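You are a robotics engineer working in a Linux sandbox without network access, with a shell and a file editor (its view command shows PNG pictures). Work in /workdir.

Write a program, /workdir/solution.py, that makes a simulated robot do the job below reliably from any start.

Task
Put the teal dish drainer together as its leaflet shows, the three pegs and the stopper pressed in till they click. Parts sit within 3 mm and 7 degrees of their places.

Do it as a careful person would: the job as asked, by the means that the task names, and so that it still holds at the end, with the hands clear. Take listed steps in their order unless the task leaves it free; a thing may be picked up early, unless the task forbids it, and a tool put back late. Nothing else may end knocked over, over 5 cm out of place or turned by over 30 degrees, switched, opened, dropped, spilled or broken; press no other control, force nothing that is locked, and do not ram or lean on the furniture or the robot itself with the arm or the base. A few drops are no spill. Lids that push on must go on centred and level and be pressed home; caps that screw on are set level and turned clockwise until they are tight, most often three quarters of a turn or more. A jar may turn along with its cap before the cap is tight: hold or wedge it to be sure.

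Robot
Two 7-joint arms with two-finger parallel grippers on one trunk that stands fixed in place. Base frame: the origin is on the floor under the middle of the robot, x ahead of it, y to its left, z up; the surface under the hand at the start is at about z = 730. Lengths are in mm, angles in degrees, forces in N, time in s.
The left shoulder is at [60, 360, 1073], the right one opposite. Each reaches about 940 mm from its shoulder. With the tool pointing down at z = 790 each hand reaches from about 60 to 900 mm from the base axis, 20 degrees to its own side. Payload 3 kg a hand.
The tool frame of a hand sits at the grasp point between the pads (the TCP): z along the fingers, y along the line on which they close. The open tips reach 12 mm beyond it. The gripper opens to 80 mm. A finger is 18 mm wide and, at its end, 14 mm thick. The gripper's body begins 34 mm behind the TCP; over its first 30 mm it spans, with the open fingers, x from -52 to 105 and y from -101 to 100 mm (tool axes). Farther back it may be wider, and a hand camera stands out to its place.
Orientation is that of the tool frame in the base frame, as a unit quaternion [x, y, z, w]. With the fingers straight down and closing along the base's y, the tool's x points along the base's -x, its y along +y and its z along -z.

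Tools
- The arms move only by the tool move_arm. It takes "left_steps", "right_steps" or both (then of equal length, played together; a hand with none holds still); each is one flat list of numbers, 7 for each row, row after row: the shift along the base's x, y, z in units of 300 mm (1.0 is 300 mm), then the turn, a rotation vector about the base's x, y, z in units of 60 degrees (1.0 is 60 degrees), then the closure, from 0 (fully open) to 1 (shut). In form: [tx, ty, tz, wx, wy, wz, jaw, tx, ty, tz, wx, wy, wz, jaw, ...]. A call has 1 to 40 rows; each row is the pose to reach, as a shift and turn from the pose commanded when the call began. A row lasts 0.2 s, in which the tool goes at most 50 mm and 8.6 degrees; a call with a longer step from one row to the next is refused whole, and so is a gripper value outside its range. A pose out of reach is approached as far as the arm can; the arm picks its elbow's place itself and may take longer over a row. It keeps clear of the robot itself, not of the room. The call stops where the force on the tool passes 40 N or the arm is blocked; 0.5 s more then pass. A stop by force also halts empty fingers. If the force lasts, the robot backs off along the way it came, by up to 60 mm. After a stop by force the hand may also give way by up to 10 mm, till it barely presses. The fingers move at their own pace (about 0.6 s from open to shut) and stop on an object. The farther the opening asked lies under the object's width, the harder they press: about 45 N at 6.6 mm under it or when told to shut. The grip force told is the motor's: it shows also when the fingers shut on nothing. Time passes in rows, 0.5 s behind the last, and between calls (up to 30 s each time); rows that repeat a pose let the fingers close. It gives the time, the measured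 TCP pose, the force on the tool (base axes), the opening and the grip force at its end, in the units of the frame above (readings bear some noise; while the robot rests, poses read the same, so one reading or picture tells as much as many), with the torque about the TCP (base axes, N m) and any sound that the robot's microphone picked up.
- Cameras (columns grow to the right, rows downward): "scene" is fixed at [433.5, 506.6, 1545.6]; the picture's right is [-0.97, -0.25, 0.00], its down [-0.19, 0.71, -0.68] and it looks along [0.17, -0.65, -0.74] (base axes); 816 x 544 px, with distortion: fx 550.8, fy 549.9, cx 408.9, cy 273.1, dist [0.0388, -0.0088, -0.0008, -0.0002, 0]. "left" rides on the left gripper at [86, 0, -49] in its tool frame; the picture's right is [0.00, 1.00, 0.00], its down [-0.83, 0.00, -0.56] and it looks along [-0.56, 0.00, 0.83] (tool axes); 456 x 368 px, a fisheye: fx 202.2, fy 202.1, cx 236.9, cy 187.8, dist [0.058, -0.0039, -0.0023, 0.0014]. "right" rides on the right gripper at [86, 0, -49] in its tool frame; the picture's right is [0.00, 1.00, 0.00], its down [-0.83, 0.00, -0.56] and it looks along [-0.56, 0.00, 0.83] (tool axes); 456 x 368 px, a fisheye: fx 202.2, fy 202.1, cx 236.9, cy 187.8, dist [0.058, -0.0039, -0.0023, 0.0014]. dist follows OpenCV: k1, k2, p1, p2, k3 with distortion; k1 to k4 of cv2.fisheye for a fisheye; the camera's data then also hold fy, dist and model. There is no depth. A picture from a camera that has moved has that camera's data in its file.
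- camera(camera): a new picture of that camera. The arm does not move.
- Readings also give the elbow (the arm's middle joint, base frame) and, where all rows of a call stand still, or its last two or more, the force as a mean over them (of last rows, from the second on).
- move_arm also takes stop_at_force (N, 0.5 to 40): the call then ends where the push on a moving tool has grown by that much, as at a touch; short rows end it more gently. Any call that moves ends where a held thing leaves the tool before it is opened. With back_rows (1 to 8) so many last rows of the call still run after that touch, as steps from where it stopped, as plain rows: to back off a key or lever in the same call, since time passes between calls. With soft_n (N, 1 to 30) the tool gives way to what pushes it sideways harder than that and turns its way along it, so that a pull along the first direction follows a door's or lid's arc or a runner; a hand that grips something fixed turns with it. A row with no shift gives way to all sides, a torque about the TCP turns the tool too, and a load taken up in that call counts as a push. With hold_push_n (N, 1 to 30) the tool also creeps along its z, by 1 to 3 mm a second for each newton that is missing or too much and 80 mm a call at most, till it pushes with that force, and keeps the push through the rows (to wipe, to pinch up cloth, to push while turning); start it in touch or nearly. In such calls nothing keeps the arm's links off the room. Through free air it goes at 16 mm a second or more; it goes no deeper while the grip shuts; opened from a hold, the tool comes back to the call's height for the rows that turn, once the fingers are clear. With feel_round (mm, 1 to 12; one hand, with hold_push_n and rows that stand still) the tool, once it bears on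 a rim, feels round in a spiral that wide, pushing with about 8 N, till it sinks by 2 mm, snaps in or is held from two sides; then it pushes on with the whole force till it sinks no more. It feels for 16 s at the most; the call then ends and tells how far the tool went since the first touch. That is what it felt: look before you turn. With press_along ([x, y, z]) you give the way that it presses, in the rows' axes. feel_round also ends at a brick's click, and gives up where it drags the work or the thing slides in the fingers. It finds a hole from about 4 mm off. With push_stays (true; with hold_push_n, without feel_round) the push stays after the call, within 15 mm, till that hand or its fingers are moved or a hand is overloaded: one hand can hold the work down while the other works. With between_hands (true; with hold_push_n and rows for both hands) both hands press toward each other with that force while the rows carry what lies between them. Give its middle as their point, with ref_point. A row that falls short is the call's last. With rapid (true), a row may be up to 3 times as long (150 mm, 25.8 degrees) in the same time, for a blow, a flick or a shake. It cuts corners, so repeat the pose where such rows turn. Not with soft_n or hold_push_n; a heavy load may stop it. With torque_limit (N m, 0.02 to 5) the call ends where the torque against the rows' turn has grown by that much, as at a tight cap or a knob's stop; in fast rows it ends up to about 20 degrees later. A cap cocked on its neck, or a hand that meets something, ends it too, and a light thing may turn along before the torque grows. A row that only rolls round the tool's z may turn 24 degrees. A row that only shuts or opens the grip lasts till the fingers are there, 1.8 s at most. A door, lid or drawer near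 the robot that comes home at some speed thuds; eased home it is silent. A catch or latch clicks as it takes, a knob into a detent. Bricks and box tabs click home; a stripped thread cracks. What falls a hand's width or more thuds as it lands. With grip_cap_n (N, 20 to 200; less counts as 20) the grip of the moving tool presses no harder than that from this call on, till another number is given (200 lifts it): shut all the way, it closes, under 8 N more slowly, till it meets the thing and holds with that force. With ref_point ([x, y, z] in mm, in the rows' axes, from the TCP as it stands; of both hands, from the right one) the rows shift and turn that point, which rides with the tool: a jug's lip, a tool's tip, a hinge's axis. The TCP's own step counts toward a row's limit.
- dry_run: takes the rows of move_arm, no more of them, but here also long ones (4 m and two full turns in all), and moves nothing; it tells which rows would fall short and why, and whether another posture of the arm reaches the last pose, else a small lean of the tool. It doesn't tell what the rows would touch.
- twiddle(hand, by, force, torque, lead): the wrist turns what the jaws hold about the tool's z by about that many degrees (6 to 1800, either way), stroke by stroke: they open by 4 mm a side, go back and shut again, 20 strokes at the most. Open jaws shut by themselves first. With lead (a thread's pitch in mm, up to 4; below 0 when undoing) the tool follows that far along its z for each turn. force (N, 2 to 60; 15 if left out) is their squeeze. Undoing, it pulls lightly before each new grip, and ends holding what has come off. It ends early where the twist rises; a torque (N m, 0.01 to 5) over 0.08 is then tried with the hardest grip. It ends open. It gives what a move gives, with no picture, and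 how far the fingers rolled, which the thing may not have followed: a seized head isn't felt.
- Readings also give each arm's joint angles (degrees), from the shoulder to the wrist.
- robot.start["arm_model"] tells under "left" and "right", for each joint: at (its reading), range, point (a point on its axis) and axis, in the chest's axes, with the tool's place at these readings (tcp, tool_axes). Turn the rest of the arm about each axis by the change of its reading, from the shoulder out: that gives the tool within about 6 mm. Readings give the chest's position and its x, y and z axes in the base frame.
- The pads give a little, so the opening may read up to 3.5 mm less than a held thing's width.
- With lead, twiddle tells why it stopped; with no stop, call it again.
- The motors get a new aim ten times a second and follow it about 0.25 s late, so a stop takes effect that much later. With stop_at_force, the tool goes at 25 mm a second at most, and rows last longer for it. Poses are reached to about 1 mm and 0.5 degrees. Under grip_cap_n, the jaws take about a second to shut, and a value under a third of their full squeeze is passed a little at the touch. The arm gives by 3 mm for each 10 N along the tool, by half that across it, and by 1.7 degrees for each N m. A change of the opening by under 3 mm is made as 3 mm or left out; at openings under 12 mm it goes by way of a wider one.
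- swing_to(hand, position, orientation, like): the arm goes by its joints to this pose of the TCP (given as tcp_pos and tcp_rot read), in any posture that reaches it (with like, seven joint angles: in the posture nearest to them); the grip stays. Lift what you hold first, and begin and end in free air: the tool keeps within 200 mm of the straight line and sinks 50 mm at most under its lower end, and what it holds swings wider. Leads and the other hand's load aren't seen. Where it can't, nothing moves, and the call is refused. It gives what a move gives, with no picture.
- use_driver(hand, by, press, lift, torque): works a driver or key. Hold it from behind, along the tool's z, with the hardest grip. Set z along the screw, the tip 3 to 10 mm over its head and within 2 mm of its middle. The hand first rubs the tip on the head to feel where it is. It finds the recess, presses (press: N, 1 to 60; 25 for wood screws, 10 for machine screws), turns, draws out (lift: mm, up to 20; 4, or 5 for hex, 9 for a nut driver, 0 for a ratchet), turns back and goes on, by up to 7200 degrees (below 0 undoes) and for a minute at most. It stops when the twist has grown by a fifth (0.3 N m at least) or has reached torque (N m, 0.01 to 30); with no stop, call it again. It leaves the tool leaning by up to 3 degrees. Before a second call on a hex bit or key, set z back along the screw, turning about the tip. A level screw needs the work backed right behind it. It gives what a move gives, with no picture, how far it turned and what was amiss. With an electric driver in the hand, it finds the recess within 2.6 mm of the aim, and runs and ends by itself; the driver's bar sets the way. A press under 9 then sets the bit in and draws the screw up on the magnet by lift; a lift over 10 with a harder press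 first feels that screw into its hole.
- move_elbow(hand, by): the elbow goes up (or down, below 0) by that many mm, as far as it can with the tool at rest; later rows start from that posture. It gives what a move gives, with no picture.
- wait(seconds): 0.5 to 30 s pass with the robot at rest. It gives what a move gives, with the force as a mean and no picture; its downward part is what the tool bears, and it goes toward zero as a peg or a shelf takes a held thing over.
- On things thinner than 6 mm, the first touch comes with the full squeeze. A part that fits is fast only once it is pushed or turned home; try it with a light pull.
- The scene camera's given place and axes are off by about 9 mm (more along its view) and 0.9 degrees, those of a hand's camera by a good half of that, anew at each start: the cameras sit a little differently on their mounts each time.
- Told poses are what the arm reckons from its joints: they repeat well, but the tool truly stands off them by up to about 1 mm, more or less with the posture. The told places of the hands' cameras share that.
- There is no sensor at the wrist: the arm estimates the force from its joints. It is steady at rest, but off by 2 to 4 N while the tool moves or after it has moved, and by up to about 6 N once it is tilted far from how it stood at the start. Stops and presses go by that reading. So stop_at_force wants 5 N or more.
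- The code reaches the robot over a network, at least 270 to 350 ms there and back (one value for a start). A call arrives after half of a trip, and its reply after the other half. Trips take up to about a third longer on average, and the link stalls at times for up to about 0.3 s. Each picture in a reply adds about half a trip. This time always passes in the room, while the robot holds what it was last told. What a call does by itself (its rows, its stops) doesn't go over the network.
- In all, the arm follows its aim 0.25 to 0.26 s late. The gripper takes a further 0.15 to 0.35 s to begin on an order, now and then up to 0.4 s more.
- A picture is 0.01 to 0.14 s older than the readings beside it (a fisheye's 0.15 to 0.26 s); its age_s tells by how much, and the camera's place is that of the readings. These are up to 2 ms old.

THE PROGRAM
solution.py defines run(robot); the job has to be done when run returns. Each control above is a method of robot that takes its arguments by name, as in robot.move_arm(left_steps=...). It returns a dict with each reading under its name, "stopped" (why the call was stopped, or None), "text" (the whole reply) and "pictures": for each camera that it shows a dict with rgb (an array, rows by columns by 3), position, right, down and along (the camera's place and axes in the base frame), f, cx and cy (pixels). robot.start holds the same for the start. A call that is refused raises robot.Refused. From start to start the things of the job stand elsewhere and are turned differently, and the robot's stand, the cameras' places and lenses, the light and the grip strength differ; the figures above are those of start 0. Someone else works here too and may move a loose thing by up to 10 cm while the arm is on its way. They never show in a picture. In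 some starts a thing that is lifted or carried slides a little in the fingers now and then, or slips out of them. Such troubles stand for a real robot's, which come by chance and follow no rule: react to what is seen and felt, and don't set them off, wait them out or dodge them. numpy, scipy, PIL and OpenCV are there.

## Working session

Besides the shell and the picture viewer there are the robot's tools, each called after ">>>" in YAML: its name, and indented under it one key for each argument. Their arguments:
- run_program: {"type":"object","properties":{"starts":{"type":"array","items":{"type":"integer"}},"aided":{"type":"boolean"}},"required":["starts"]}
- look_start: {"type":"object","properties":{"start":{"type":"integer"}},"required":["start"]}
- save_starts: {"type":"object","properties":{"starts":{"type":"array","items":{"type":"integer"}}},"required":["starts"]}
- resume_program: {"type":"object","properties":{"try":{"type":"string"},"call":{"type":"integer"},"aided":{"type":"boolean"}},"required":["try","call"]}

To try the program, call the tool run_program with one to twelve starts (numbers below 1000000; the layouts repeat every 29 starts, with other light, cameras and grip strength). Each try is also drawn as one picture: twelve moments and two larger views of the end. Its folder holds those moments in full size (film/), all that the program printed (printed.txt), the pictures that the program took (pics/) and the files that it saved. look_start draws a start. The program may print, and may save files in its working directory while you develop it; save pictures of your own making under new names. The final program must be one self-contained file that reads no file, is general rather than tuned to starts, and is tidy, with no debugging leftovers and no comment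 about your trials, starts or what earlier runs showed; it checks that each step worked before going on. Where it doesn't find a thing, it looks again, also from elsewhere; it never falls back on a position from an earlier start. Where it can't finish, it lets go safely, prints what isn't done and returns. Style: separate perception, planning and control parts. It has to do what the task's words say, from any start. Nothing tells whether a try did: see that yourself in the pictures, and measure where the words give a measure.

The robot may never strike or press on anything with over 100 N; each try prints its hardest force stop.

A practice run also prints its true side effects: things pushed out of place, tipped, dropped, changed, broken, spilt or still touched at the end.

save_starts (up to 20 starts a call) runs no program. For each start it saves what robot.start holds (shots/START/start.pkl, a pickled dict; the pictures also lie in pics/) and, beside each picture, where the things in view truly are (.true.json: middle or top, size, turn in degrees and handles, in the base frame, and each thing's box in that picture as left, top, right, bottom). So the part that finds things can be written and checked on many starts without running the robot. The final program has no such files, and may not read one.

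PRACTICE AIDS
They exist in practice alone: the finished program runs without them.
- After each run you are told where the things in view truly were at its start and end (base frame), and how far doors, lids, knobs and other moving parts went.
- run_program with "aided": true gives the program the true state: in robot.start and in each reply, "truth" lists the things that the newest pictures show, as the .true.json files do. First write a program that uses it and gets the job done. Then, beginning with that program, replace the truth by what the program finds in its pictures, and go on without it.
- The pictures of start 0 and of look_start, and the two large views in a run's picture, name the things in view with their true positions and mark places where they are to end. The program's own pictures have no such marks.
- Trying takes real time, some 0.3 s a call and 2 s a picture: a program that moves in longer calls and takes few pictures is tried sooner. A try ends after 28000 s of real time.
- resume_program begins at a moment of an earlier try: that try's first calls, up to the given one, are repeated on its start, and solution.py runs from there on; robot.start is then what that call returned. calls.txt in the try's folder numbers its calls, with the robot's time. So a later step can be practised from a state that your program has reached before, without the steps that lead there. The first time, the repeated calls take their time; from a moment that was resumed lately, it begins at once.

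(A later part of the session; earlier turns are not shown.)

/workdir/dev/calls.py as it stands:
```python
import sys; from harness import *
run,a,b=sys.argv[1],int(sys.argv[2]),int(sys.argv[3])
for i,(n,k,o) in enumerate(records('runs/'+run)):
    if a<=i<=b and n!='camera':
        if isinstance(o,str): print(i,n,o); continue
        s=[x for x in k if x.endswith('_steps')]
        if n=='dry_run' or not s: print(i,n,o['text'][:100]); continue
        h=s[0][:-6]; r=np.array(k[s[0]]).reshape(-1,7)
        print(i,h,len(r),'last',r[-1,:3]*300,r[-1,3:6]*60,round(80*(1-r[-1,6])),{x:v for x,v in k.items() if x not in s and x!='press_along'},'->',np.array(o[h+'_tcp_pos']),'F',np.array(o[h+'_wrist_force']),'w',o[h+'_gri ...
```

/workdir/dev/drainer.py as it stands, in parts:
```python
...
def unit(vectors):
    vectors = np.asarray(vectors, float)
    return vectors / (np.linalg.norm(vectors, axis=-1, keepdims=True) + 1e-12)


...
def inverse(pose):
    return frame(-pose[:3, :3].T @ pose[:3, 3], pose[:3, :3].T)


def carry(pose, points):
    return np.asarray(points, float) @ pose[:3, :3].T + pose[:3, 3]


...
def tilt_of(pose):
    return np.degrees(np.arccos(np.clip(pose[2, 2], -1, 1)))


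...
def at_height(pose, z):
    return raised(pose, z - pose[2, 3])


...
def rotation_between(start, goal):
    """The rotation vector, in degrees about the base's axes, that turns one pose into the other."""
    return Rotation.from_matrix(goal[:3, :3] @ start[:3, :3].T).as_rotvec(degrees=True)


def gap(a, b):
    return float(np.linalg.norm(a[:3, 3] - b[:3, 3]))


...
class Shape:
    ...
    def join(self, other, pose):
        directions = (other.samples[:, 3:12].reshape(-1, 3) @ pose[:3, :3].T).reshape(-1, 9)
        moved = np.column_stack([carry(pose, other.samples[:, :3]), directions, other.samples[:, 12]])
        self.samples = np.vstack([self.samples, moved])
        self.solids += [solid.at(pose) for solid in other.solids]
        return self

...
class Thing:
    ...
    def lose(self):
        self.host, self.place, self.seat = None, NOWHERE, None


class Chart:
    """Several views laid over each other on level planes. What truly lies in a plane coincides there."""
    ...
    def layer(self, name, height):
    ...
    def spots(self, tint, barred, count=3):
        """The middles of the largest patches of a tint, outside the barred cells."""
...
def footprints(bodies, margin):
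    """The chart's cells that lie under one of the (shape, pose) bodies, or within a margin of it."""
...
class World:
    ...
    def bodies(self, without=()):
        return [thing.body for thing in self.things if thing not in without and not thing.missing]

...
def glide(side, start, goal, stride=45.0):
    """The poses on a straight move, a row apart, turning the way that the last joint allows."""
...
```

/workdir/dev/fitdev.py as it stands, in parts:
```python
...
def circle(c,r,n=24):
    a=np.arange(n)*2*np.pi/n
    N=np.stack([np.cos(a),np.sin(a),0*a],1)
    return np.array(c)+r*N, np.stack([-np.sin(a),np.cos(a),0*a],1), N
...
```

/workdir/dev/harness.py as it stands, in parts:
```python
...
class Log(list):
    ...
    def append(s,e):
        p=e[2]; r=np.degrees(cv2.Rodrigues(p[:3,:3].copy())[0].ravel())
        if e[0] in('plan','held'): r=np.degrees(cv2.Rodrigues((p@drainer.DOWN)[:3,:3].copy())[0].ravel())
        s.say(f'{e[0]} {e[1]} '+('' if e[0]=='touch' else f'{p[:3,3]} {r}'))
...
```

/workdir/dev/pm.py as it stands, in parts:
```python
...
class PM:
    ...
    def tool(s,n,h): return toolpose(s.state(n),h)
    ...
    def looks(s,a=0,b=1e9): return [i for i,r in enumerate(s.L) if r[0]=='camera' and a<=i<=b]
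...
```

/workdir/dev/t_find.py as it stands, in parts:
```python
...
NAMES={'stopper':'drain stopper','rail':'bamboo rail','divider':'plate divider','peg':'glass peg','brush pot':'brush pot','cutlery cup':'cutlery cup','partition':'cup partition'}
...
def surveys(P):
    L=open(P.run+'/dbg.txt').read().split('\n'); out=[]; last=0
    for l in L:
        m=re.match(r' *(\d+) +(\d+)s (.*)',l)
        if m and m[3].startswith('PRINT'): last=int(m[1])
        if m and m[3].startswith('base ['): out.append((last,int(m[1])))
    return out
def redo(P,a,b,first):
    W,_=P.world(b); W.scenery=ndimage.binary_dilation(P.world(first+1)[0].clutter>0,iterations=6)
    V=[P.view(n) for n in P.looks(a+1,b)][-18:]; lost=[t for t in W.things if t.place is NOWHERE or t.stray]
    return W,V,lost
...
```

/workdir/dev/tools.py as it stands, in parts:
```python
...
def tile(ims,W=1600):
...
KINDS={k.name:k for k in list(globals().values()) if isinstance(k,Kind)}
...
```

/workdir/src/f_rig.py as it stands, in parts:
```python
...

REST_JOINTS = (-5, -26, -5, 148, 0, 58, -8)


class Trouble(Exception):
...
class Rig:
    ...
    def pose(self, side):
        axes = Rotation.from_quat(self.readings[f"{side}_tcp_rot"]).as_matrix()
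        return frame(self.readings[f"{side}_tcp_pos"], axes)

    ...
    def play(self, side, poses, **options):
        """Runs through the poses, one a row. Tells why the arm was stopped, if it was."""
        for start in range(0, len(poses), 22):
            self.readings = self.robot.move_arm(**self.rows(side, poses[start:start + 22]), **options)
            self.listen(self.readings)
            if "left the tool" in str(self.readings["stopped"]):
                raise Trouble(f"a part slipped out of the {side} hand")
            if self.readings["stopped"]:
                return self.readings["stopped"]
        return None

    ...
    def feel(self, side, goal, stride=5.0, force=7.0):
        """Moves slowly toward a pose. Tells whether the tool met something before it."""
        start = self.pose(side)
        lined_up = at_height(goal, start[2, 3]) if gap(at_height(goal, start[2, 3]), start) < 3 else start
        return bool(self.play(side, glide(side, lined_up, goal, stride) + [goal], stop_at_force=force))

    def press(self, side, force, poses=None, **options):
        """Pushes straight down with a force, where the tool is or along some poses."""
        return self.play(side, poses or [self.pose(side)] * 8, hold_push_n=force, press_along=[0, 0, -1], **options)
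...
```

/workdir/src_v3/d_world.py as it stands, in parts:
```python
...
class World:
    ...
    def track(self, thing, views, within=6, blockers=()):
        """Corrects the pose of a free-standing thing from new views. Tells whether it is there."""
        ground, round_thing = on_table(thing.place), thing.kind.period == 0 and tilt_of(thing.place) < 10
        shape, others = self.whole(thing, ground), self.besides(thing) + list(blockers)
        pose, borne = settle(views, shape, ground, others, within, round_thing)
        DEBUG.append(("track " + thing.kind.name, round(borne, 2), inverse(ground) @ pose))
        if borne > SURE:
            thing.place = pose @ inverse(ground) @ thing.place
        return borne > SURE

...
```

```bash
cd /workdir && cat dev/t_find2.py dev/t_find.py dev/harness.py build.py dev/sol_dev.py; ls runs | tail -20
```

```text
"""only World.find, on recorded surveys: RUN:call ..."""
from t_find import *
for arg in sys.argv[1:]:
    run,b0=arg.split(':'); P=PM(run); S=surveys(P); a,b=[s for s in S if s[1]==int(b0)][0]
    W,V,lost=redo(P,a,b,S[0][1]); drainer.DEBUG=D=[]
    f=f'worlds/f{run[:3]}_{run[-3:]}_{b}.pkl'
    import os
    if os.path.exists(f): sc=W.scenery; W2=load_world(f); lost=[W2.things[W.things.index(t)] for t in lost]; W=W2; W.scenery=sc
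    for t in lost: t.lose()
    t=lost[0]; t0=time.time(); W.find(t,V)
    T={(tuple(x['centre']),x['tilt']) for n in P.looks(a+1,b) for x in P.L[n][2].get('truth') or [] if x['name']==NAMES[t.kind.name]}
    c=carry(t.pose,(0,0,t.kind.height/2)); tr=min(T,key=lambda e:np.linalg.norm(c-e[0]),default=None)
    print(arg[-7:],t.kind.name,'MISSING' if t.missing else c.round(),round(tilt_of(t.pose)),'true',tr,f'{time.time()-t0:.0f}s',' '.join(f'{c[1]}:{c[2]}' for e in D if e[0]=='cands' for c in e[1]).replace('0.','.'),flush=True)
    W.measure_clutter(V); dump_world(W,f)
"""t_find.py RUN... : redo every survey that followed a drop, and compare with the truth"""
from pm import *
import re,copy
NAMES={'stopper':'drain stopper','rail':'bamboo rail','divider':'plate divider','peg':'glass peg','brush pot':'brush pot','cutlery cup':'cutlery cup','partition':'cup partition'}
class Q(list):
    pass
def surveys(P):
    L=open(P.run+'/dbg.txt').read().split('\n'); out=[]; last=0
    for l in L:
        m=re.match(r' *(\d+) +(\d+)s (.*)',l)
        if m and m[3].startswith('PRINT'): last=int(m[1])
        if m and m[3].startswith('base ['): out.append((last,int(m[1])))
    return out
def redo(P,a,b,first):
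    W,_=P.world(b); W.scenery=ndimage.binary_dilation(P.world(first+1)[0].clutter>0,iterations=6)
    V=[P.view(n) for n in P.looks(a+1,b)][-18:]; lost=[t for t in W.things if t.place is NOWHERE or t.stray]
    return W,V,lost
if __name__=='__main__':
  for arg in sys.argv[1:]:
    run,*sel=arg.split(':'); P=PM(run); S=surveys(P); drainer.DEBUG=D=[]
    for a,b in S[1:]:
        if sel and str(b) not in sel: continue
        W,V,lost=redo(P,a,b,S[0][1])
        if not lost: continue
        t0=time.time(); del D[:]; W.update(V); o=f'{run[-3:]}:{b} '
        for t in lost:
            T={(tuple(x['centre']),x['tilt']) for n in P.looks(a+1,b) for x in P.L[n][2].get('truth') or [] if x['name']==NAMES[t.kind.name]}
            c=carry(t.pose,(0,0,t.kind.height/2)); tr=min(T,key=lambda e:np.linalg.norm(c-e[0]),default=None)
            o+=f"{t.kind.name} {'MISSING' if t.missing else c.round()} tilt {tilt_of(t.pose):.0f} true {tr} "
        o+=str([(e[1][0],*e[2][:2,3].round()) for e in D if e[0]=='embed'])+str([sorted(e[1])[::-1][:5] for e in D if 'find' in e[0]])
        print(o.replace('np.float64','').replace('.0,',',').replace('.0)',')').replace('0.','.'),f'{time.time()-t0:.0f}s',flush=True); dump_world(W,f'worlds/f{run[:3]}_{run[-3:]}_{b}.pkl')
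"""dev wrapper: records all replies (for offline replay) and prints DEBUG entries to dbg.txt"""
import sys,pickle,traceback,time,glob,resource; sys.path.insert(0,'/workdir/dev')
import numpy as np, cv2, drainer
cv2.setNumThreads(1)
np.set_printoptions(precision=1,suppress=True,linewidth=200)
class Log(list):
    def __init__(s,out): s.out=out; s.n=0; s.t=0
    def append(s,e):
        p=e[2]; r=np.degrees(cv2.Rodrigues(p[:3,:3].copy())[0].ravel())
        if e[0] in('plan','held'): r=np.degrees(cv2.Rodrigues((p@drainer.DOWN)[:3,:3].copy())[0].ravel())
        s.say(f'{e[0]} {e[1]} '+('' if e[0]=='touch' else f'{p[:3,3]} {r}'))
    def say(s,t): print(f'{s.n:4} {s.t:5.0f}s {t}'.replace('np.float64','').replace('np.int64',''),file=s.out,flush=True)
class Rec:
    def __init__(s,robot,log): s.r=robot; s.start=robot.start; s.Refused=robot.Refused; s.f=open('rec.pkl','wb'); s.log=log; pickle.dump(('start',{},dict(robot.start,pictures=None)),s.f)
    def __getattr__(s,name):
        def call(**kw):
            s.log.n+=1; snapshot(s.log.n)
            try: o=getattr(s.r,name)(**kw)
            except s.Refused as e: pickle.dump((name,kw,str(e)),s.f); s.log.say(f'REFUSED {name} {e}'); raise
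            k=dict(o); k['pictures']={c:dict(p,rgb=cv2.imencode('.png',p['rgb'])[1]) for c,p in (o.get('pictures') or {}).items()}
            pickle.dump((name,kw,k),s.f); s.f.flush(); note(s.log,name,kw,o); return o
        return call
def note(log,name,kw,o):
    log.t=o.get('time_s',log.t)
    if o.get('heard'): log.say('heard '+str(o['heard']))
    if o.get('stopped') and 'as much as was asked' not in o['stopped']: log.say('STOP '+o['stopped'][:150])
    if name=='dry_run' and 'every row is in' not in o['text']: log.say('DRY '+o['text'][:200])
ASM=[]; SN=[]
def snapshot(n):
    if not ASM: return
    A=ASM[0]; W=A.world; T=W.things; l=A.load
    if not SN: SN.extend([open('snap.pkl','wb'),None])
    c=W.clutter.astype(np.uint16); same=SN[1] is not None and (c==SN[1]).all(); SN[1]=c
    pickle.dump(dict(n=n,things=[(t.kind.name,t.place,T.index(t.host) if t.host else None,t.seat) for t in T],clutter=None if same else c,
        mounts={h:m.pose for h,m in A.rig.mounts.items()},load=l and (l.side,T.index(l.part),l.grip)),SN[0]); SN[0].flush()
def droppers(log,plan):
    """plan: {(kind name, nth take of that kind): share of the carry at which the jaws open}"""
    import collections; D=drainer; count=collections.Counter(); take=D.Assembly.take; travel=D.Assembly.travel; armed=[]
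    def take2(s,side,part,*a,**k):
        take(s,side,part,*a,**k); count[part.kind.name]+=1; armed[:]=[plan[key] for key in [(part.kind.name,count[part.kind.name])] if key in plan]
    def travel2(s,side,goal):
        if not(armed and s.load and s.load.side==side): return travel(s,side,goal)
        share=armed.pop(); rig=s.rig; c=s.way(side,rig.pose(side),goal,rig.width(side),s.load); rig.move(side,c[:1],30); P=rig.path(side,c[1:-1],30); n=max(1,round(share*len(P)))
        if n>2: rig.play(side,P[:n-2])
        rig.openings[side]=min(80,rig.width(side)+12); rig.play(side,(P[max(0,n-2):n]+[P[n-1]]*4)); rig.jaws(side,0)
        log.say(f'NOTE DROPPED {s.load.part.kind.name} at {rig.pose(side)[:3,3]}'); raise D.Trouble('it was dropped for a test')
    D.Assembly.take=take2; D.Assembly.travel=travel2
def run(robot):
    import os,json
    init=drainer.Assembly.__init__
    def init2(s,r): init(s,r); ASM.append(s)
    drainer.Assembly.__init__=init2
    log=drainer.DEBUG=Log(open('dbg.txt','w'))
    P=eval(open('/workdir/dev/drops.txt').read()).get(int(os.getcwd().split('start')[-1]))
    if P: droppers(log,P)
    def pr(*a): print(f'{log.n} {log.t:.0f}s',*a); log.say('PRINT '+' '.join(map(str,a)))
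    drainer.print=pr
    try: drainer.run(Rec(robot,log))
    except Exception: log.say(traceback.format_exc()); print(traceback.format_exc()[-500:])
    log.say(f'cpu {time.process_time():.0f} mem {resource.getrusage(0).ru_maxrss//1024}')
class Done(BaseException): pass
def records(run):
    f=open(run+'/rec.pkl','rb')
    while True:
        try: yield pickle.load(f)
        except EOFError: return
class Replay:
    class Refused(Exception): pass
    def __init__(s,run,log,until=1e9): s.L=list(records(run)); s.start=s.L[0][2]; s.log=log; s.until=until
    def __getattr__(s,name):
        def call(**kw):
            s.log.n+=1
            if s.log.n>=len(s.L) or s.log.n>s.until: raise Done()
            n,k,o=s.L[s.log.n]
            if n!=name: print('DIVERGED',s.log.n,n,name); raise Done()
            if isinstance(o,str): raise s.Refused(o)
            o=dict(o,pictures={c:dict(p,rgb=cv2.imdecode(p['rgb'],1)) for c,p in o['pictures'].items()}); note(s.log,name,kw,o); return o
        return call
def replay(run,until=1e9,out=sys.stdout):
    log=drainer.DEBUG=Log(out); A=drainer.Assembly(Replay(run,log,until))
    try: A.run()
    except Done: pass
    return A
import glob,sys
txt=''.join(open(f).read() for f in sorted(glob.glob('/workdir/src/*.py')))
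open('/workdir/dev/drainer.py','w').write(txt.rstrip()+'\n')
if 'final' in sys.argv: open('/workdir/solution.py','w').write(txt.rstrip()+'\n')
import os, sys
os.environ['OMP_NUM_THREADS'] = os.environ['OPENBLAS_NUM_THREADS'] = '1'
sys.path.insert(0, '/workdir/dev')
from harness import run
022_start148
022_start151
023_start116
023_start117
023_start120
023_start121
023_start125
023_start132
023_start134
023_start138
023_start151
024_start150
024_start154
024_start161
024_start163
024_start167
024_start168
024_start169
024_start171
024_start172
```

```bash
cd /workdir && cat dev/pm.py dev/summ.py dev/tr.py dev/v_world.py dev/t_resc.py; du -sh runs; df -h /workdir | tail -1
```

```text
"""post-mortem: state and views at any call of a recorded run"""
from tools import *
import harness, drainer, glob
class PM:
    def __init__(s,run):
        s.run=run=glob.glob('/workdir/runs/'+run+'*')[0]; s.L=list(harness.records(run)); s.S={}; f=open(run+'/snap.pkl','rb'); c=None
        while True:
            try: d=pickle.load(f)
            except EOFError: break
            c=d['clutter']=c if d['clutter'] is None else d['clutter']; s.S[d['n']]=d
        drainer.DEBUG=harness.Log(sys.stdout)
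    def world(s,n):
        """world and load as they were just before call n"""
        d=s.S[min(n,max(s.S))]; W=World(); W.clutter=d['clutter'].astype(float); W.things=[Thing(KINDS[k],p.copy(),seat=seat) for k,p,h,seat in d['things']]
        for t,e in zip(W.things,d['things']): t.host=None if e[2] is None else W.things[e[2]]
        relink(W); l=d['load']; return W,l and (l[0],W.things[l[1]],l[2])
    def state(s,n):
        while isinstance(s.L[n][2],str) or s.L[n][0] in('dry_run','camera'): n-=1
        return s.L[n][2]
    def tool(s,n,h): return toolpose(s.state(n),h)
    def view(s,n):
        name,kw,o=s.L[n]; h=kw['camera']; p=o['pictures'][h]; st=s.state(n)
        v=View(dict(p,rgb=cv2.imdecode(p['rgb'],1)),Estimate(s.S[max(s.S)]['mounts'][h]),[(hand_shape(round(st[k+'_grip_width']),k==h),toolpose(st,k)) for k in SIDES]); v.side=h; return v
    def looks(s,a=0,b=1e9): return [i for i,r in enumerate(s.L) if r[0]=='camera' and a<=i<=b]
    def overlay(s,n,sc=4,what='load',at=None,pad=40):
        v=s.view(n); m=n+1
        while m<len(s.L) and s.L[m][0]=='camera': m+=1
        W,l=s.world(at or m); S=[]; held=[(l[1].kind.shape,s.tool(n,l[0])@inverse(l[2]))] if l else []
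        if l: S.append(Sighting(v,held[0][0],Estimate(held[0][1]),W.bodies(),hand_margin=.7))
        if what=='load' and l:
            q=(S[0].project()[0]+.5)*sc if len(S[0].points) else np.array([[200*sc,200*sc]])
        S+=[Sighting(v,t.kind.shape,Estimate(t.pose),W.bodies([t])+held) for t in W.things if not t.missing]
        im=show(v,S,sc,False)[::-1,::-1]
        if what!='all':
            if not(what=='load' and l): q=np.vstack([(v.project(carry(t.pose,t.kind.shape.corners))+.5)*sc for t in W.things if t.kind.name==what and not t.missing])
            a=np.maximum(q.min(0)-pad,0).astype(int); b=(q.max(0)+pad).astype(int); im=im[a[1]:b[1],a[0]:b[0]]
        im=im[::-1,::-1].copy(); cv2.putText(im,f'{n}{v.side[0]}',(2,14),0,.5,(0,255,255),1); return im
if __name__=='__main__':
    P=PM(sys.argv[1]); what,sc=sys.argv[2],float(sys.argv[3]); ns=[]
    for a in sys.argv[4:]: ns+=P.looks(*map(int,a.split('-'))) if '-' in a else [int(a)]
    cv2.imwrite('/workdir/v/pm.png',tile([P.overlay(n,sc,what) for n in ns],1400))
import sys,re,glob
for d in sorted(glob.glob(f'/workdir/runs/{sys.argv[1]}_start*')):
    if len(sys.argv)>2 and d.split('start')[1] not in sys.argv[2:]: continue
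    out=''; A=None; L=open(d+'/dbg.txt').read().split('\n')
    for l in L:
        m=re.match(r' *(\d+) +(\d+)s (.*)',l)
        if not m: continue
        n,t,r=m.groups()
        if r.startswith('plan'):
            k=re.findall(r"'(.*?)', '(.*?)', \(?([-\d.]+)",r)[0]; out+=f' |{n} {k[0][:3]} {k[1][0]}{k[2]}'
        elif r.startswith('touch'): out+=(' p' if "'p'" in r else ' t')+re.findall(r'-?\d+\.\d*',r)[0]
        elif r.startswith('dheld'):
            s=float(r.split()[1])
            if A is None: A=s
            else:
                if s-A>.08: out+=f' SLID@{n}({A},{r[6:]})'
                elif A<.55 and 'sto' not in out[-30:]: out+=f' weak{A}'
                A=None
        elif r.startswith('placed'):
            v=[float(x) for x in re.findall(r'-?\d+\.\d*',r)]
            if v[0]<.6 or max(map(abs,v[1:3]))>1.5 or abs(v[3])>2 or max(map(abs,v[4:]))>2: out+=' '+re.sub(' +',' ',r)
        elif r.startswith('track'):
            s=float(re.findall(r'\d\.\d+',r)[0]); v=[float(x) for x in re.findall(r'-?\d+\.\d*',r)][1:]
            if s<.55 or max(map(abs,v[:2]))>2: out+=f' @{n}'+re.sub(' +',' ',r[5:r.index(']')+1])
        elif r.startswith(('PRINT','STOP','REFUSED','Traceback','cpu','NOTE')): out+=f' @{n} '+r[:90]
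        elif r.startswith('heard') and 'snap' not in r: out+=f' @{n} '+r
    print(d.split('/')[-1],out,'\n')
import sys; from harness import *
import glob
run,name,a,b=sys.argv[1],sys.argv[2],int(sys.argv[3]),int(sys.argv[4]); last=None
for i,(n,k,o) in enumerate(records(glob.glob('runs/'+run+'*')[0])):
    if a<=i<=b and not isinstance(o,str) and o.get('truth') and n in('camera','start'):
        t=[(x['centre'],x['yaw'],x['tilt']) for x in o['truth'] if name in x['name']]
        if t and t!=last: print(i,k.get('camera'),t); last=t
"""RUN:call ... : relief around the stray parts just before that call, with the true centre"""
from t_find import *
ims=[]; R=130
for a in sys.argv[1:]:
    run,n=a.split(':'); P=PM(run); n=int(n); W,_=P.world(n); dump_world(W,f'worlds/g{run[-3:]}_{n}.pkl')
    for t in [t for t in W.things if t.stray]:
        r=Relief(W); c=r.cells(carry(t.pose,(0,0,t.kind.height/2))); h=r.grown[1][c[0]-R:c[0]+R,c[1]-R:c[1]+R]-TABLE
        im=cv2.applyColorMap((np.sqrt(h.clip(0,120)/120)*255).astype(np.uint8),cv2.COLORMAP_TURBO)
        q=r.cells(carry(t.pose,t.kind.shape.corners))-c+R; cv2.polylines(im,[cv2.convexHull(q[:,::-1].astype(np.int32))],True,(255,255,255),1)
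        for x in {tuple(x['centre']) for m in P.looks(n-30,n) for x in P.L[m][2].get('truth') or [] if x['name']==NAMES[t.kind.name]}:
            u=r.cells(np.array(x))-c+R; cv2.circle(im,(int(u[1]),int(u[0])),4,(255,0,255),-1)
        im=im[::-1,::-1].copy(); cv2.putText(im,f'{a[-7:]} {t.pose[0,3]:.0f},{t.pose[1,3]:.0f} t{tilt_of(t.pose):.0f}',(2,14),0,.45,(255,255,255),1); ims.append(cv2.copyMakeBorder(im,1,1,1,1,0))
cv2.imwrite('v/pm.png',tile(ims,1310))
"""recovery plans for saved worlds with a stray part (mirrors Assembly.fetch)"""
from tools import *
import drainer
def plan(W,t,depth=0):
    k,host,seat=[s for s in W.open_steps() if s[0] is t.kind][0]
    def way(side,a,b,op,load=None):
        pts=carry(inverse(load),k.shape.skin) if load is not None else None
        return route(side,a,b,Relief(W,[t] if load is not None else ()),op,arm_spheres(other(side),rest_pose(other(side))),pts)
    for tr in itertools.islice(transfers(W,[t],host,seat),10):
        a,b=t.pose@tr.grip,host.pose@tr.goal@tr.grip
        if way(tr.side,rest_pose(tr.side),a,tr.opening) and way(tr.side,a,b,k.handling.width,tr.grip): return 'T'
    ways=pinches(W,t); ok=lambda p:way(p.side,rest_pose(p.side),t.pose@p.swing@p.grip,p.opening); sk=lambda p:'' if np.allclose(p.swing,np.eye(4)) else 's'
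    for p in itertools.islice(rescues(W,ways,host,seat),25):
        if ok(p.pinch): return 'R'+sk(p.pinch)
    if depth>2: return 'X'
    p=next(filter(ok,ways[:15]),None)
    if p:
        st=t.pose@p.swing; t.lose(); S=list(itertools.islice(free_spots(W,p.side,t,p.grip,st),40))
        q=next((q for q in S if can_be_brought(W,Thing(k,q),host,seat)),None)
        if q is None: return 'M'+sk(p)+f'X{len(S)}'
        t.place=q; return 'M'+sk(p)+plan(W,t,depth+1)
    for d in drags(W,[t])[:10]:
        if way(d.side,rest_pose(d.side),t.pose@d.footing@d.touch,d.opening):
            t.place=d.goal@inverse(d.footing); return 'D'+plan(W,t,depth+1)
    return 'X'
if __name__=='__main__':
    for f in sys.argv[1:]:
        W=load_world(f); t=[t for t in W.things if t.stray][0]; t0=time.time()
        print(f[-11:-4],t.kind.name,round(tilt_of(t.pose)),plan(W,t),f'{time.time()-t0:.0f}s',flush=True)
3.6G	runs
/dev/vda        252G  5.3G   76G   7% /
```

```bash
cd /workdir && cp -r src src_v4 && python3 - <<'EOF'
import re
def sub(f,a,b,n=1):
    s=open(f).read(); assert s.count(a)>=1,(f,a); open(f,'w').write(s.replace(a,b) if n==0 else s.replace(a,b,n))
F='src/f_rig.py'
sub(F,'''        """Runs through the poses, one a row. Tells why the arm was stopped, if it was."""
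        for start in range(0, len(poses), 22):
            self.readings = self.robot.move_arm(**self.rows(side, poses[start:start + 22]), **options)
''','''        """Runs through the poses, one a row, as far as the arm keeps up. Tells why it was stopped, if it was."""
        for start in range(0, len(poses), ROWS_PER_CALL):
            catch_up = glide(side, self.pose(side), poses[start])[:-1]
            if len(catch_up) > 3:
                break
            rows = self.rows(side, catch_up + poses[start:start + ROWS_PER_CALL])
            self.readings = self.robot.move_arm(**rows, **options)
''')
sub(F,'''REST_JOINTS = (-5, -26, -5, 148, 0, 58, -8)
''','''REST_JOINTS = (-5, -26, -5, 148, 0, 58, -8)
ROWS_PER_CALL = 22
''')
sub(F,'''        start = self.pose(side)
        lined_up = at_height(goal, start[2, 3]) if gap(at_height(goal, start[2, 3]), start) < 3 else start
        return bool(self.play(side, glide(side, lined_up, goal, stride) + [goal], stop_at_force=force))
''','''        start = self.pose(side)
        above = at_height(goal, start[2, 3])
        if gap(above, start) < 3 and np.linalg.norm(rotation_between(start, above)) < 4:
            start = above
        return bool(self.play(side, glide(side, start, goal, stride) + [goal], stop_at_force=force))
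''')
F='src/d_world.py'
sub(F,'''thing.kind.period == 0 and tilt_of(thing.place) < 10''','''thing.kind.period == 0 and abs(thing.place[2, 2]) > 0.98''')
EOF
python3 build.py; export OMP_NUM_THREADS=1; (./py dev/t_find2.py 024_start169:510 024_start169:551 024_start161:593 > /tmp/a.txt 2>&1 &  ./py dev/t_find2.py 024_start150:349 024_start150:390 024_start150:473 024_start163:836 > /tmp/b.txt 2>&1; wait); cat /tmp/a.txt /tmp/b.txt; python3 dev/summ.py 024 150 169 | cut -c1-2500
```

```text
169:510 peg MISSING 0 true ((540.0, 17.0, 785.0), 0) 80s 107:.34 106:.34 134:.33 107:.34 134:.33 110:.33 129:.31 102:.31
169:551 peg [ 795. -353.  818.] 113 true ((776.0, -99.0, 777.0), 0) 72s 8:.02 2:.02 113:.5 53:.47 118:.46 113:.5 66:.45 134:.45 116:.43 65:.42
161:593 partition [ 706. -287.  730.] 90 true ((706.0, -286.0, 731.0), 90) 29s 90:.79 90:.79 90:.79 90:.79 90:.79 90:.66 91:.64 93:.54
150:349 stopper MISSING 0 true ((354.0, -209.0, 739.0), 180) 52s 25:.02 71:.22 146:.21 42:.2 71:.22 146:.21 42:.2 94:.2 102:.2
150:390 stopper [ 489. -253.  762.] 55 true ((354.0, -209.0, 739.0), 180) 52s 16:.02 55:.53 79:.38 73:.35 79:.38 73:.35 95:.32 118:.31 79:.3
150:473 stopper [ 494. -289.  761.] 59 true ((354.0, -209.0, 739.0), 180) 44s 22:.02 59:.54 109:.52 133:.51 59:.54 109:.52 133:.51 126:.5 74:.49
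163:836 peg [420. 175. 735.] 89 true ((420.0, 175.0, 737.0), 90) 36s 6:.06 8:.02 20:.11 89:.71 89:.68 90:.66 89:.71 90:.66 172:.41 12:.37 147:.36
024_start150  |45 sto l3.0 @54 heard thud @55 NOTE DROPPED stopper at [467.3  27.2 880.9] @55 PRINT Looking again, as it was dropped for a test. @98 NOTE find stopper [(0.01), (0.61), (0.61), (0.61)] [486.7  52.2 748.3] [111.8 139.7 -12.3] |100 RES r4.5 @104 REFUSED move_arm row 1 steps farther than a row can; nothing moved @104 PRINT Looking again, as row 1 steps farther than a row can; nothing moved. @147 NOTE find rail [0.08, 0.63, 0.63, 0.63] [815.1 345.6 730.8] [-2.2 -1.9 83.9] @147 NOTE find stopper [(0.02), (0.65), (0.65), (0.64)] [484.7  50.4 748.4] [164.3  72.7   7.3] |149 RES l4.5 @153 REFUSED move_arm row 1 steps farther than a row can; nothing moved @153 PRINT Looking again, as row 1 steps farther than a row can; nothing moved. @197 NOTE find stopper [(0.64), (0.63), (0.63)] [484.7  52.6 748.2] [-18.8 175.2 -14.1] |199 RES r4.5 @203 REFUSED move_arm row 1 steps farther than a row can; nothing moved @203 PRINT Looking again, as row 1 steps farther than a row can; nothing moved. @246 NOTE find rail [0.11, 0.58, 0.58, 0.58] [814.6 345.6 730.7] [-2.5 -2.2 84.2] @246 NOTE find stopper [(0.01), (0.59), (0.58), (0.58)] [486.7  51.8 748.7] [-111.  -140.9   10 |248 RES r4.6 @252 REFUSED move_arm row 1 steps farther than a row can; nothing moved @252 PRINT Looking again, as row 1 steps farther than a row can; nothing moved. @295 NOTE find rail [0.08, 0.62, 0.62, 0.62] [814.9 345.6 730.9] [-1.7 -1.7 84.1] @295 NOTE find stopper [(0.01), (0.66), (0.66), (0.65)] [484.9  50.5 748.3] [-179.1   -7.2   -5 |297 RES l4.6 @305 heard thud @305 STOP stopped in row 9 (left hand): the held thing left the tool; the commanded pose is now @305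 PRINT Looking again, as a part slipped out of the left hand. @349 NOTE find stopper [(0.0), (0.02), 0.29, (0.22), (0.21)] [ 674.4 -249.1  754.2] [-26.9 -77. @349 PRINT Looking again, as no stopper is to be seen. @390 NOTE find cutlery cup [(0.04), 0.62, 0.61, 0.58] [ 485.1 -261.6  732.4] [-1.2  1.9 39.1] @390 NOTE find stopper [(0.02), 0.5, 0.42, 0.42] [ 492.8 -244.2  751.8] [ 35.3 -41.3  54.1] @390 PRINT Looking again, as no hand can get at the stopper. @431 NOTE find rail [0.11, 0.09, 0.61, 0.61, 0.61] [814.6 345.4 730.7] [-1.4 -1.4 84. ] @431 NOTE find stopper [] [0. 0. 0.] [0. 0. 0.] @431 PRINT Looking again, as no stopper is to be seen. @473 NOTE find rail [0.12, 0.11, 0.64, 0.64, 0.64] [814.3 345.3 731.7] [-1.5 -1.2 83.9] @473 NOTE find stopper [(0.02), 0.55, 0.55, 0.54] [ 500.7 -291.2  759.3] [ -34.9 -110.3  -42.6] @473 PRIN

024_start169  |45 sto r3.0 t7.6 SLID@65(0.32,0.4 [11.9  0.   7.9] [ -0.  -10.8   0. ]) t7.3 SLID@71(0.32,0.44 [10.3 -0.2  8.4] [ 0.  11.5  0. ]) t-1.3 p-1.4 placed 0.35 sto [-0.7 -0.9 -0. ] [ 0.2 -0.2 -0. ] @83 PRINT Looking again, as the stopper does not seem to sit in its place. @125 NOTE find stopper [(0.02), (0.68), (0.68), (0.65)] [ 506.8 -127.4  742.6] [ -64.2   -3.  - |126 sto r3.4 SLID@139(0.54,0.64 [ 1.1  0.1 -1.6] [-0.1 -0.1 -0. ]) t1.5 p1.3 placed 0.53 sto [0.7 0.2 0.6] [0.2 0.7 0. ] |151 rai l3.8 t0.5 p0.2 |178 DRA l2.2 |190 rai l2.6 @200 heard thud @201 NOTE DROPPED rail at [599.8  14.8 876.7] @201 PRINT Looking again, as it was dropped for a test. @244 NOTE find rail [0.91, 0.89, 0.89] [561.8  14.5 737. ] [-0.2 -0.2 75.7] |245 rai r4.1 t-0.1 p-0.1 |272 div l3.3 t-0.9 p-0.8 |296 div l3.8 t-0.6 p-0.6 |322 div l3.8 t-0.1 p-0.2 |350 div l3.8 t0.1 p-0.0 |377 div l3.4 t-0.4 p-0.5 |403 peg r2.5 t13.3 t2.0 p1.8 |435 peg r2.7 t12.5 p1.9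 |459 peg r3.8 @468 heard thud @469 NOTE DROPPED peg at [775.9 -97.7 924.1] @469 PRINT Looking again, as it was dropped for a test. @510 NOTE find peg [0.37, 0.36, 0.36] [622.6  47.2 762.6] [ 37.1  39.4 -48.4] @510 PRINT Looking again, as no peg is to be seen. @551 NOTE find peg [(0.02), (0.02), 0.48, 0.48, 0.47] [ 752.6 -330.8  836.9] [100.8  58.2  42.7 |553 RES r2.4 @557 peg 0.33 [1. 5.5 0. ] @557 PRINT Looking again, as the peg is not where it was. @601 NOTE find peg [(0.05), (0.06), 0.54, 0.51, 0.51] [ 845.5 -359.1  765.4] [  85.9   17.  -15 @601 PRINT Looking again, as no hand can get at the peg. @641 NOTE find peg [0.39, 0.37, 0.36] [660.8  21.1 815.3] [-117.6  -81.1   61.5] @641 PRINT Looking again, as no peg is to be seen. @682 NOTE find peg [(0.02), 0.54, 0.51, 0.49] [ 747.8 -361.   837.3] [-73.9  97.3 -55.1] |684 RES r3.7 @686 peg 0.53 [-6.8 3.2 0. ] @690 PRINT Looking again, as the fingers did not close on the peg. @733 NOTE find peg [(0.03), 0.52, 0.44, 0.43] [ 852.5 -365.5  774.8] [-85.  -28.3 136.8] @733 PRINT Looking again, as no hand can get at the peg. @773 NOTE find peg [0.35, 0.34, 0.34] [619.   36.5 753.3] [ 46.3 -30.9 116. ] @773 PRINT Looking again, as no peg is to be seen. @773 PRINT Not built in: peg, brush pot, cutlery cup, partition @773 cpu 911 mem 765 
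```

```bash
cd /workdir && cat > dev/v_spots.py <<'EOF'
"""RUN:call ... : the tint layers used for finding, barred cells in red, truth in magenta"""
from t_find import *
ims=[]
for arg in sys.argv[1:]:
    run,b0=arg.split(':'); P=PM(run); S=surveys(P); a,b=[s for s in S if s[1]==int(b0)][0]
    W,V,lost=redo(P,a,b,S[0][1]); drainer.DEBUG=D=[]
    for t in lost: t.lose()
    t=lost[0]; kind=t.kind; ch=Chart(V,W.bodies())
    barred = W.scenery | (np.abs(AREA_X - 640) > 280)[:, None] | (np.abs(AREA_Y) > 470)
    barred |= footprints([thing.body for thing in W.all(LEAFLET)], 32)
    barred |= footprints([thing.body for thing in W.things if thing.kind.tint == kind.tint], 5)
    L=np.dstack([ch.layer(kind.tint,z) for z in (4,12,30)]); im=(L*255).clip(0,255).astype(np.uint8)
    im[barred]=im[barred]*.5+[0,0,80]
    for x in {tuple(x['centre']) for m in P.looks(a+1,b) for x in P.L[m][2].get('truth') or [] if x['name']==NAMES[kind.name]}:
        cv2.circle(im,(int((x[1]-AREA_Y[0])/CELL),int((x[0]-AREA_X[0])/CELL)),10,(255,0,255),1)
    for s in ch.spots(kind.tint,barred): cv2.circle(im,(int((s[1]-AREA_Y[0])/CELL),int((s[0]-AREA_X[0])/CELL)),3,(0,255,0),-1)
    ims.append(im[::-1,::-1].copy())
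cv2.imwrite('v/pm.png',tile(ims,1200))
EOF
export OMP_NUM_THREADS=1; ./py dev/v_spots.py 024_start169:510 024_start169:551 024_start150:390 024_start150:473
```

```text
(no output)
```

View /workdir/v/pm.png

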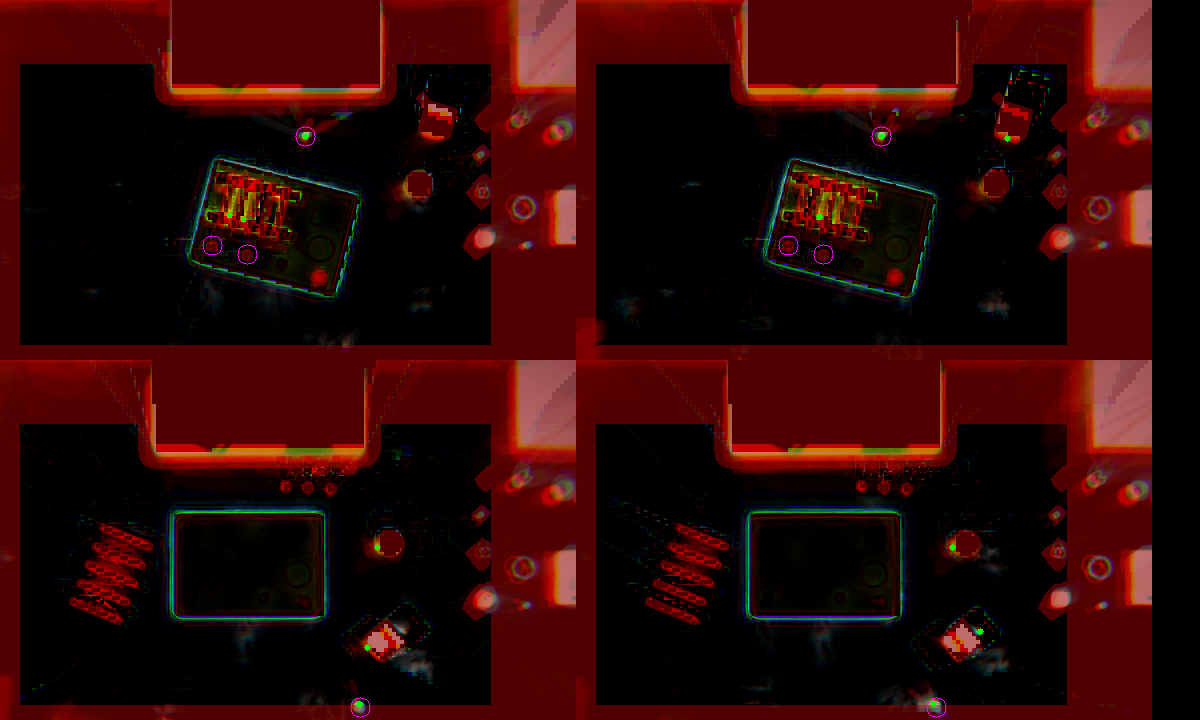

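```bash
cd /workdir && export OMP_NUM_THREADS=1; sed -n '/^  45/,/^  83/p' runs/024_start169/dbg.txt | cut -c1-150; ./py dev/calls.py 024_start169 52 78 | cut -c1-170; ./py dev/tr.py 024_start169 stopper 40 90; ./py dev/tr.py 024_start169 "drainer" 40 60 | head -3; ./py dev/pm.py 024_start169 load 5 58-72
```

```text
  45    97s plan ('stopper', 'right', (3.0)) [ 0.  0. 21.] [0. 0. 0.]
  48   134s track stopper 0.79 [-0.5 -0.1  0. ] [0. 0. 0.]
  59   159s track base 0.81 [-0.3  0.2  0. ] [ 0.  0. -0.]
  59   159s dheld 0.34 [ 1.1 -0.1  0.4] [-0.  0. -0.]
  59   159s dheld 0.41 [12.4  0.1  9.2] [ -0.1 -10.   -0. ]
  62   165s touch ((7.6), array([0.4, 0. ])) 
  65   167s track base 0.81 [-0.3  0.1  0. ] [ 0.   0.  -0.1]
  65   167s dheld 0.32 [ 1.1 -0.1  0.1] [ 0.1  0.1 -0. ]
  65   167s dheld 0.4 [11.9  0.   7.9] [ -0.  -10.8   0. ]
  68   173s touch ((7.3), array([ 0.3, -0.2])) 
  71   174s track base 0.78 [-0.   0.5  0. ] [ 0.  0. -0.]
  71   174s dheld 0.32 [0.1 0.  0. ] [-0.1 -0.  -0. ]
  71   174s dheld 0.44 [10.3 -0.2  8.4] [ 0.  11.5  0. ]
  74   181s touch ((-1.3), array([-0.4,  0.5])) 
  75   184s touch ('p', (-1.4)) 
  83   204s track base 0.74 [0.5 0.  0. ] [ 0. -0.  0.]
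52 right 5 last [ 0.  0. 26.] [0. 0. 0.] 0 {} -> [ 517.  -273.   777.5] F [-1.7 -0.5 -0.4] w 22.0  
53 right 11 last [-22.9 145.1 103.5] [ 0.  -0.   0.6] 0 {} -> [ 494.3 -127.8  880.6] F [-0.4 -1.8  0.4] w 22.0  
54 right 22 last [  -0.2   -0.1 -104.6] [-0.1 -0.2 -0.1] 0 {'stop_at_force': 7.0} -> [ 494.1 -127.6  776.2] F [-0.7  0.1  1.2] w 22.3  
55 dry_run every row is in reach
56 left 22 last [ 129.2 -410.3 -122.4] [ -26.2  -15.  -117.9] 80 {} -> [579.4  19.9 927.6] F [-1.3  1.   0.7] w 79.9  
57 left 1 last [ 0.1 -0.2  0.4] [-0.3  0.2  0.3] 80 {} -> [579.1  19.8 928.4] F [-1.7  0.7  0.3] w 79.9  
60 right 3 last [ 1.6  0.2 -4.6] [ 0.2  0.3 -0. ] 0 {'stop_at_force': 7} -> [ 495.5 -128.1  771.4] F [-1.1 -0.8  0.7] w 22.3  
61 right 3 last [-0.3  0.4 -4.5] [-0.  -0.4 -0. ] 0 {'stop_at_force': 7} -> [ 495.4 -127.7  767. ] F [-1.  -0.7  0. ] w 22.3  
62 right 8 last [ -0.2  -0.  -11.1] [-0.2  0.2 -0. ] 0 {'stop_at_force': 6} -> [ 495.6 -127.7  765.5] F [-1.6 -0.7  0.5] w 22.3  stopped in row 4 (right hand): the force 
63 right 3 last [ 0.  0. 12.] [0. 0. 0.] 0 {} -> [ 495.6 -127.6  776.7] F [-0.1 -0.2 -1.2] w 22.3  
66 right 3 last [-0.7  0.2 -5.5] [-0.1  0.1 -0. ] 0 {'stop_at_force': 7} -> [ 494.2 -127.   771.7] F [-0.5 -0.9  0.8] w 22.3  
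67 right 3 last [ 0.7 -0.4 -5. ] [ 0.5 -0.2 -0. ] 0 {'stop_at_force': 7} -> [ 495.  -127.6  766.5] F [-0.7 -1.3 -0.2] w 22.3  
68 right 8 last [ -0.1   0.2 -10.8] [-0.1  0.  -0. ] 0 {'stop_at_force': 6} -> [ 495.2 -127.6  765. ] F [-1.3 -0.3  0.8] w 22.3  stopped in row 4 (right hand): the force 
69 right 3 last [ 0.  0. 12.] [0. 0. 0.] 0 {} -> [ 495.2 -127.5  777.3] F [-1.2 -0.6  0.5] w 22.3  
72 right 4 last [7.7 0.3 4. ] [ -0.  -11.4  -0.1] 0 {'stop_at_force': 7} -> [ 502.9 -127.6  780.7] F [-0.9 -0.6 -0.6] w 22.3  
73 right 3 last [ 0.   0.4 -3.9] [-0.  -0.2  0.3] 0 {'stop_at_force': 7} -> [ 503.  -127.2  776.6] F [ 0.4 -1.4  0.3] w 22.3  
74 right 8 last [ -0.1  -0.  -10.8] [ 0.1  0.2 -0. ] 0 {'stop_at_force': 6} -> [ 502.5 -126.7  766.5] F [ 0.3 -1.2  2. ] w 22.3  
75 right 8 last [0. 0. 0.] [0. 0. 0.] 0 {'hold_push_n': 10} -> [ 502.7 -126.4  766.4] F [-1.6 -2.8 10. ] w 22.3  
76 right 8 last [0. 0. 0.] [0. 0. 0.] 0 {'hold_push_n': 20} -> [ 503.7 -125.8  765.9] F [-2.4 -2.9 20.7] w 22.3  
77 right 8 last [0. 0. 0.] [0. 0. 0.] 0 {'hold_push_n': 2} -> [ 502.6 -126.9  766. ] F [ 0.1 -1.9  2.9] w 22.3  
78 right 5 last [0. 0. 0.] [0. 0. 0.] 28 {} -> [ 502.9 -126.7  765.1] F [ 0.9 -1.5  0. ] w 28.4  
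40 right [([518.0, -273.0, 739.0], 98.0, 0)]
58 right [([495.0, -128.0, 762.0], 101.0, 0)]
64 right [([497.0, -128.0, 763.0], 101.0, 0)]
70 right [([496.0, -127.0, 763.0], 101.0, 0)]
80 right [([514.0, -126.0, 749.0], 101.0, 43)]
40 right [([594.0, -38.0, 740.0], -104.0, 0)]
```

View /workdir/v/pm.png

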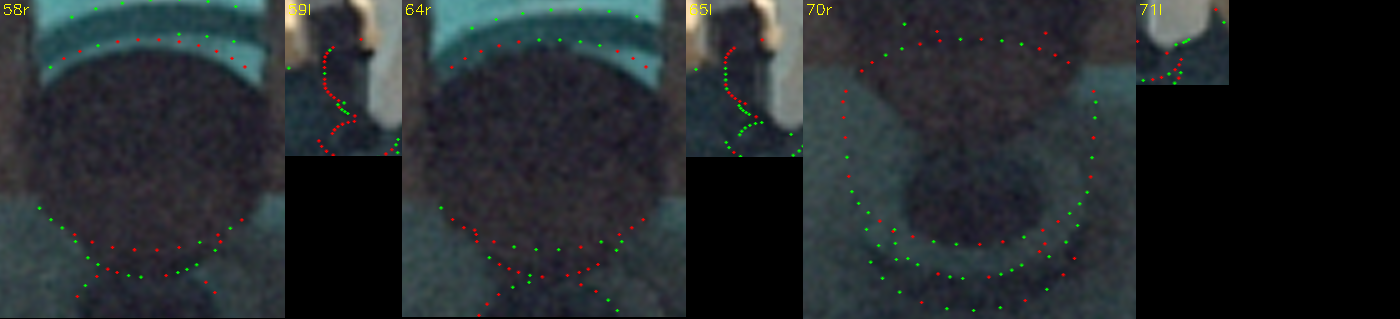

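```bash
cd /workdir && cat dev/slips.py; cat > dev/inhand.py <<'EOF'
"""true in-hand offsets vs the grip as taken, and vs the measured grip, for aided runs"""
from t_find import *
import glob
for d in sorted(sum([glob.glob(f'/workdir/runs/{a}*') for a in sys.argv[1:]],[])):
    try: P=PM(d.split('/')[-1])
    except Exception as e: continue
    first=None; out=[]; last=None
    for n in sorted(P.S):
        l=P.S[n]['load']
        if not l: first=None; continue
        if first is None or first[:2]!=l[:2]: first=l; last=None
        if n<len(P.L) and P.L[n][0]=='camera' and P.L[n][1]['camera']==l[0]:
            kind=KINDS[P.S[n]['things'][l[1]][0]]; tool=P.tool(n,l[0]); c=carry(tool@inverse(first[2]),(0,0,kind.height/2))
            T=[x for x in P.L[n][2].get('truth') or [] if x['name']==NAMES[kind.name]]
            if not T: continue
            x=min(T,key=lambda x:np.linalg.norm(c-x['centre'])); e=np.array(x['centre'])-c
            ax=unit(tool[:3,1]*[1,1,0]); e=np.array([e@np.cross(ax,UP),e@ax,e[2]])
            if (np.abs(e)>[1.6,1.6,1.6]).any() or x['tilt']>1:
                if last is None or np.abs(e-last).max()>1.5: out.append(f"{kind.name[:3]}@{n}{e.round().astype(int)}t{x['tilt']}")
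                last=e
    print(d[-12:],' '.join(out))
EOF
export OMP_NUM_THREADS=1; ./py dev/inhand.py 020 021 022 023 024 2>&1 | cut -c1-420
```

```text
from tools import *
import harness,glob,os
for run in sorted(r for a in sys.argv[1:] for r in glob.glob(f'/workdir/runs/{a}*')):
    if not os.path.exists(run+'/rec.pkl'): continue
    held={}; 
    try:
      for i,(name,kw,o) in enumerate(harness.records(run)):
        if isinstance(o,str) or 'left_grip_width' not in o: continue
        for h in SIDES:
            w,f=o[h+'_grip_width'],o[h+'_finger_force']; key=h+'_steps'
            if key in kw and kw[key][6]==1 and w>1.5 and f>20: held.setdefault(h,(i,o['time_s'],np.array(o[h+'_tcp_pos']),w)); last=np.array(o[h+'_tcp_pos'])
            if h in held and key in kw and (kw[key][6]==1 and w<1.5 or 'left the tool' in str(o['stopped'])):
                a=held.pop(h); print(run[-12:],i,f'w {a[3]:.0f} after {o["time_s"]-a[1]:.0f}s from',a[2].round(),'to',np.round(o[h+'_tcp_pos']),str(o['stopped'])[:50],o.get('heard'))
            if key in kw and kw[key][6]<1: held.pop(h,None)
    except Exception as e: print(run,e)
022_start102 sto@57[2 1 0]t0 rai@141[ 0  0 -2]t0 peg@355[ 2  1 -9]t0
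022_start124 
022_start127 
022_start128 
022_start130 
022_start136 
022_start144 div@236[  0   0 -18]t0
022_start148 
022_start151 
023_start116 div@318[ 0  0 -1]t44
023_start117 
023_start120 div@241[-1  1  1]t45 par@585[0 0 0]t39
023_start121 
023_start125 
023_start132 rai@185[ 0 -2  0]t0
023_start134 div@256[ 3 -1 -1]t38
023_start138 
023_start151 div@176[-2  0  0]t0 div@255[-2  0  0]t0 div@281[-2  0  0]t0 par@437[2 0 0]t0
024_start150 
024_start154 sto@160[0 0 2]t2 div@330[ 1  0 -1]t60
024_start161 
024_start163 peg@852[-2  0  0]t134 peg@865[ 2  0 -3]t179
024_start167 div@325[0 0 0]t44 bru@553[-1  0  0]t65
024_start168 par@577[ 0  0 -1]t45
024_start169 sto@58[ 1  0 -2]t0 sto@138[0 0 2]t2 rai@258[ 0  0 -2]t178
024_start171 div@240[-1  0  0]t48 div@253[ 2 -1  1]t1 div@329[-2  0  1]t1
024_start172 
```

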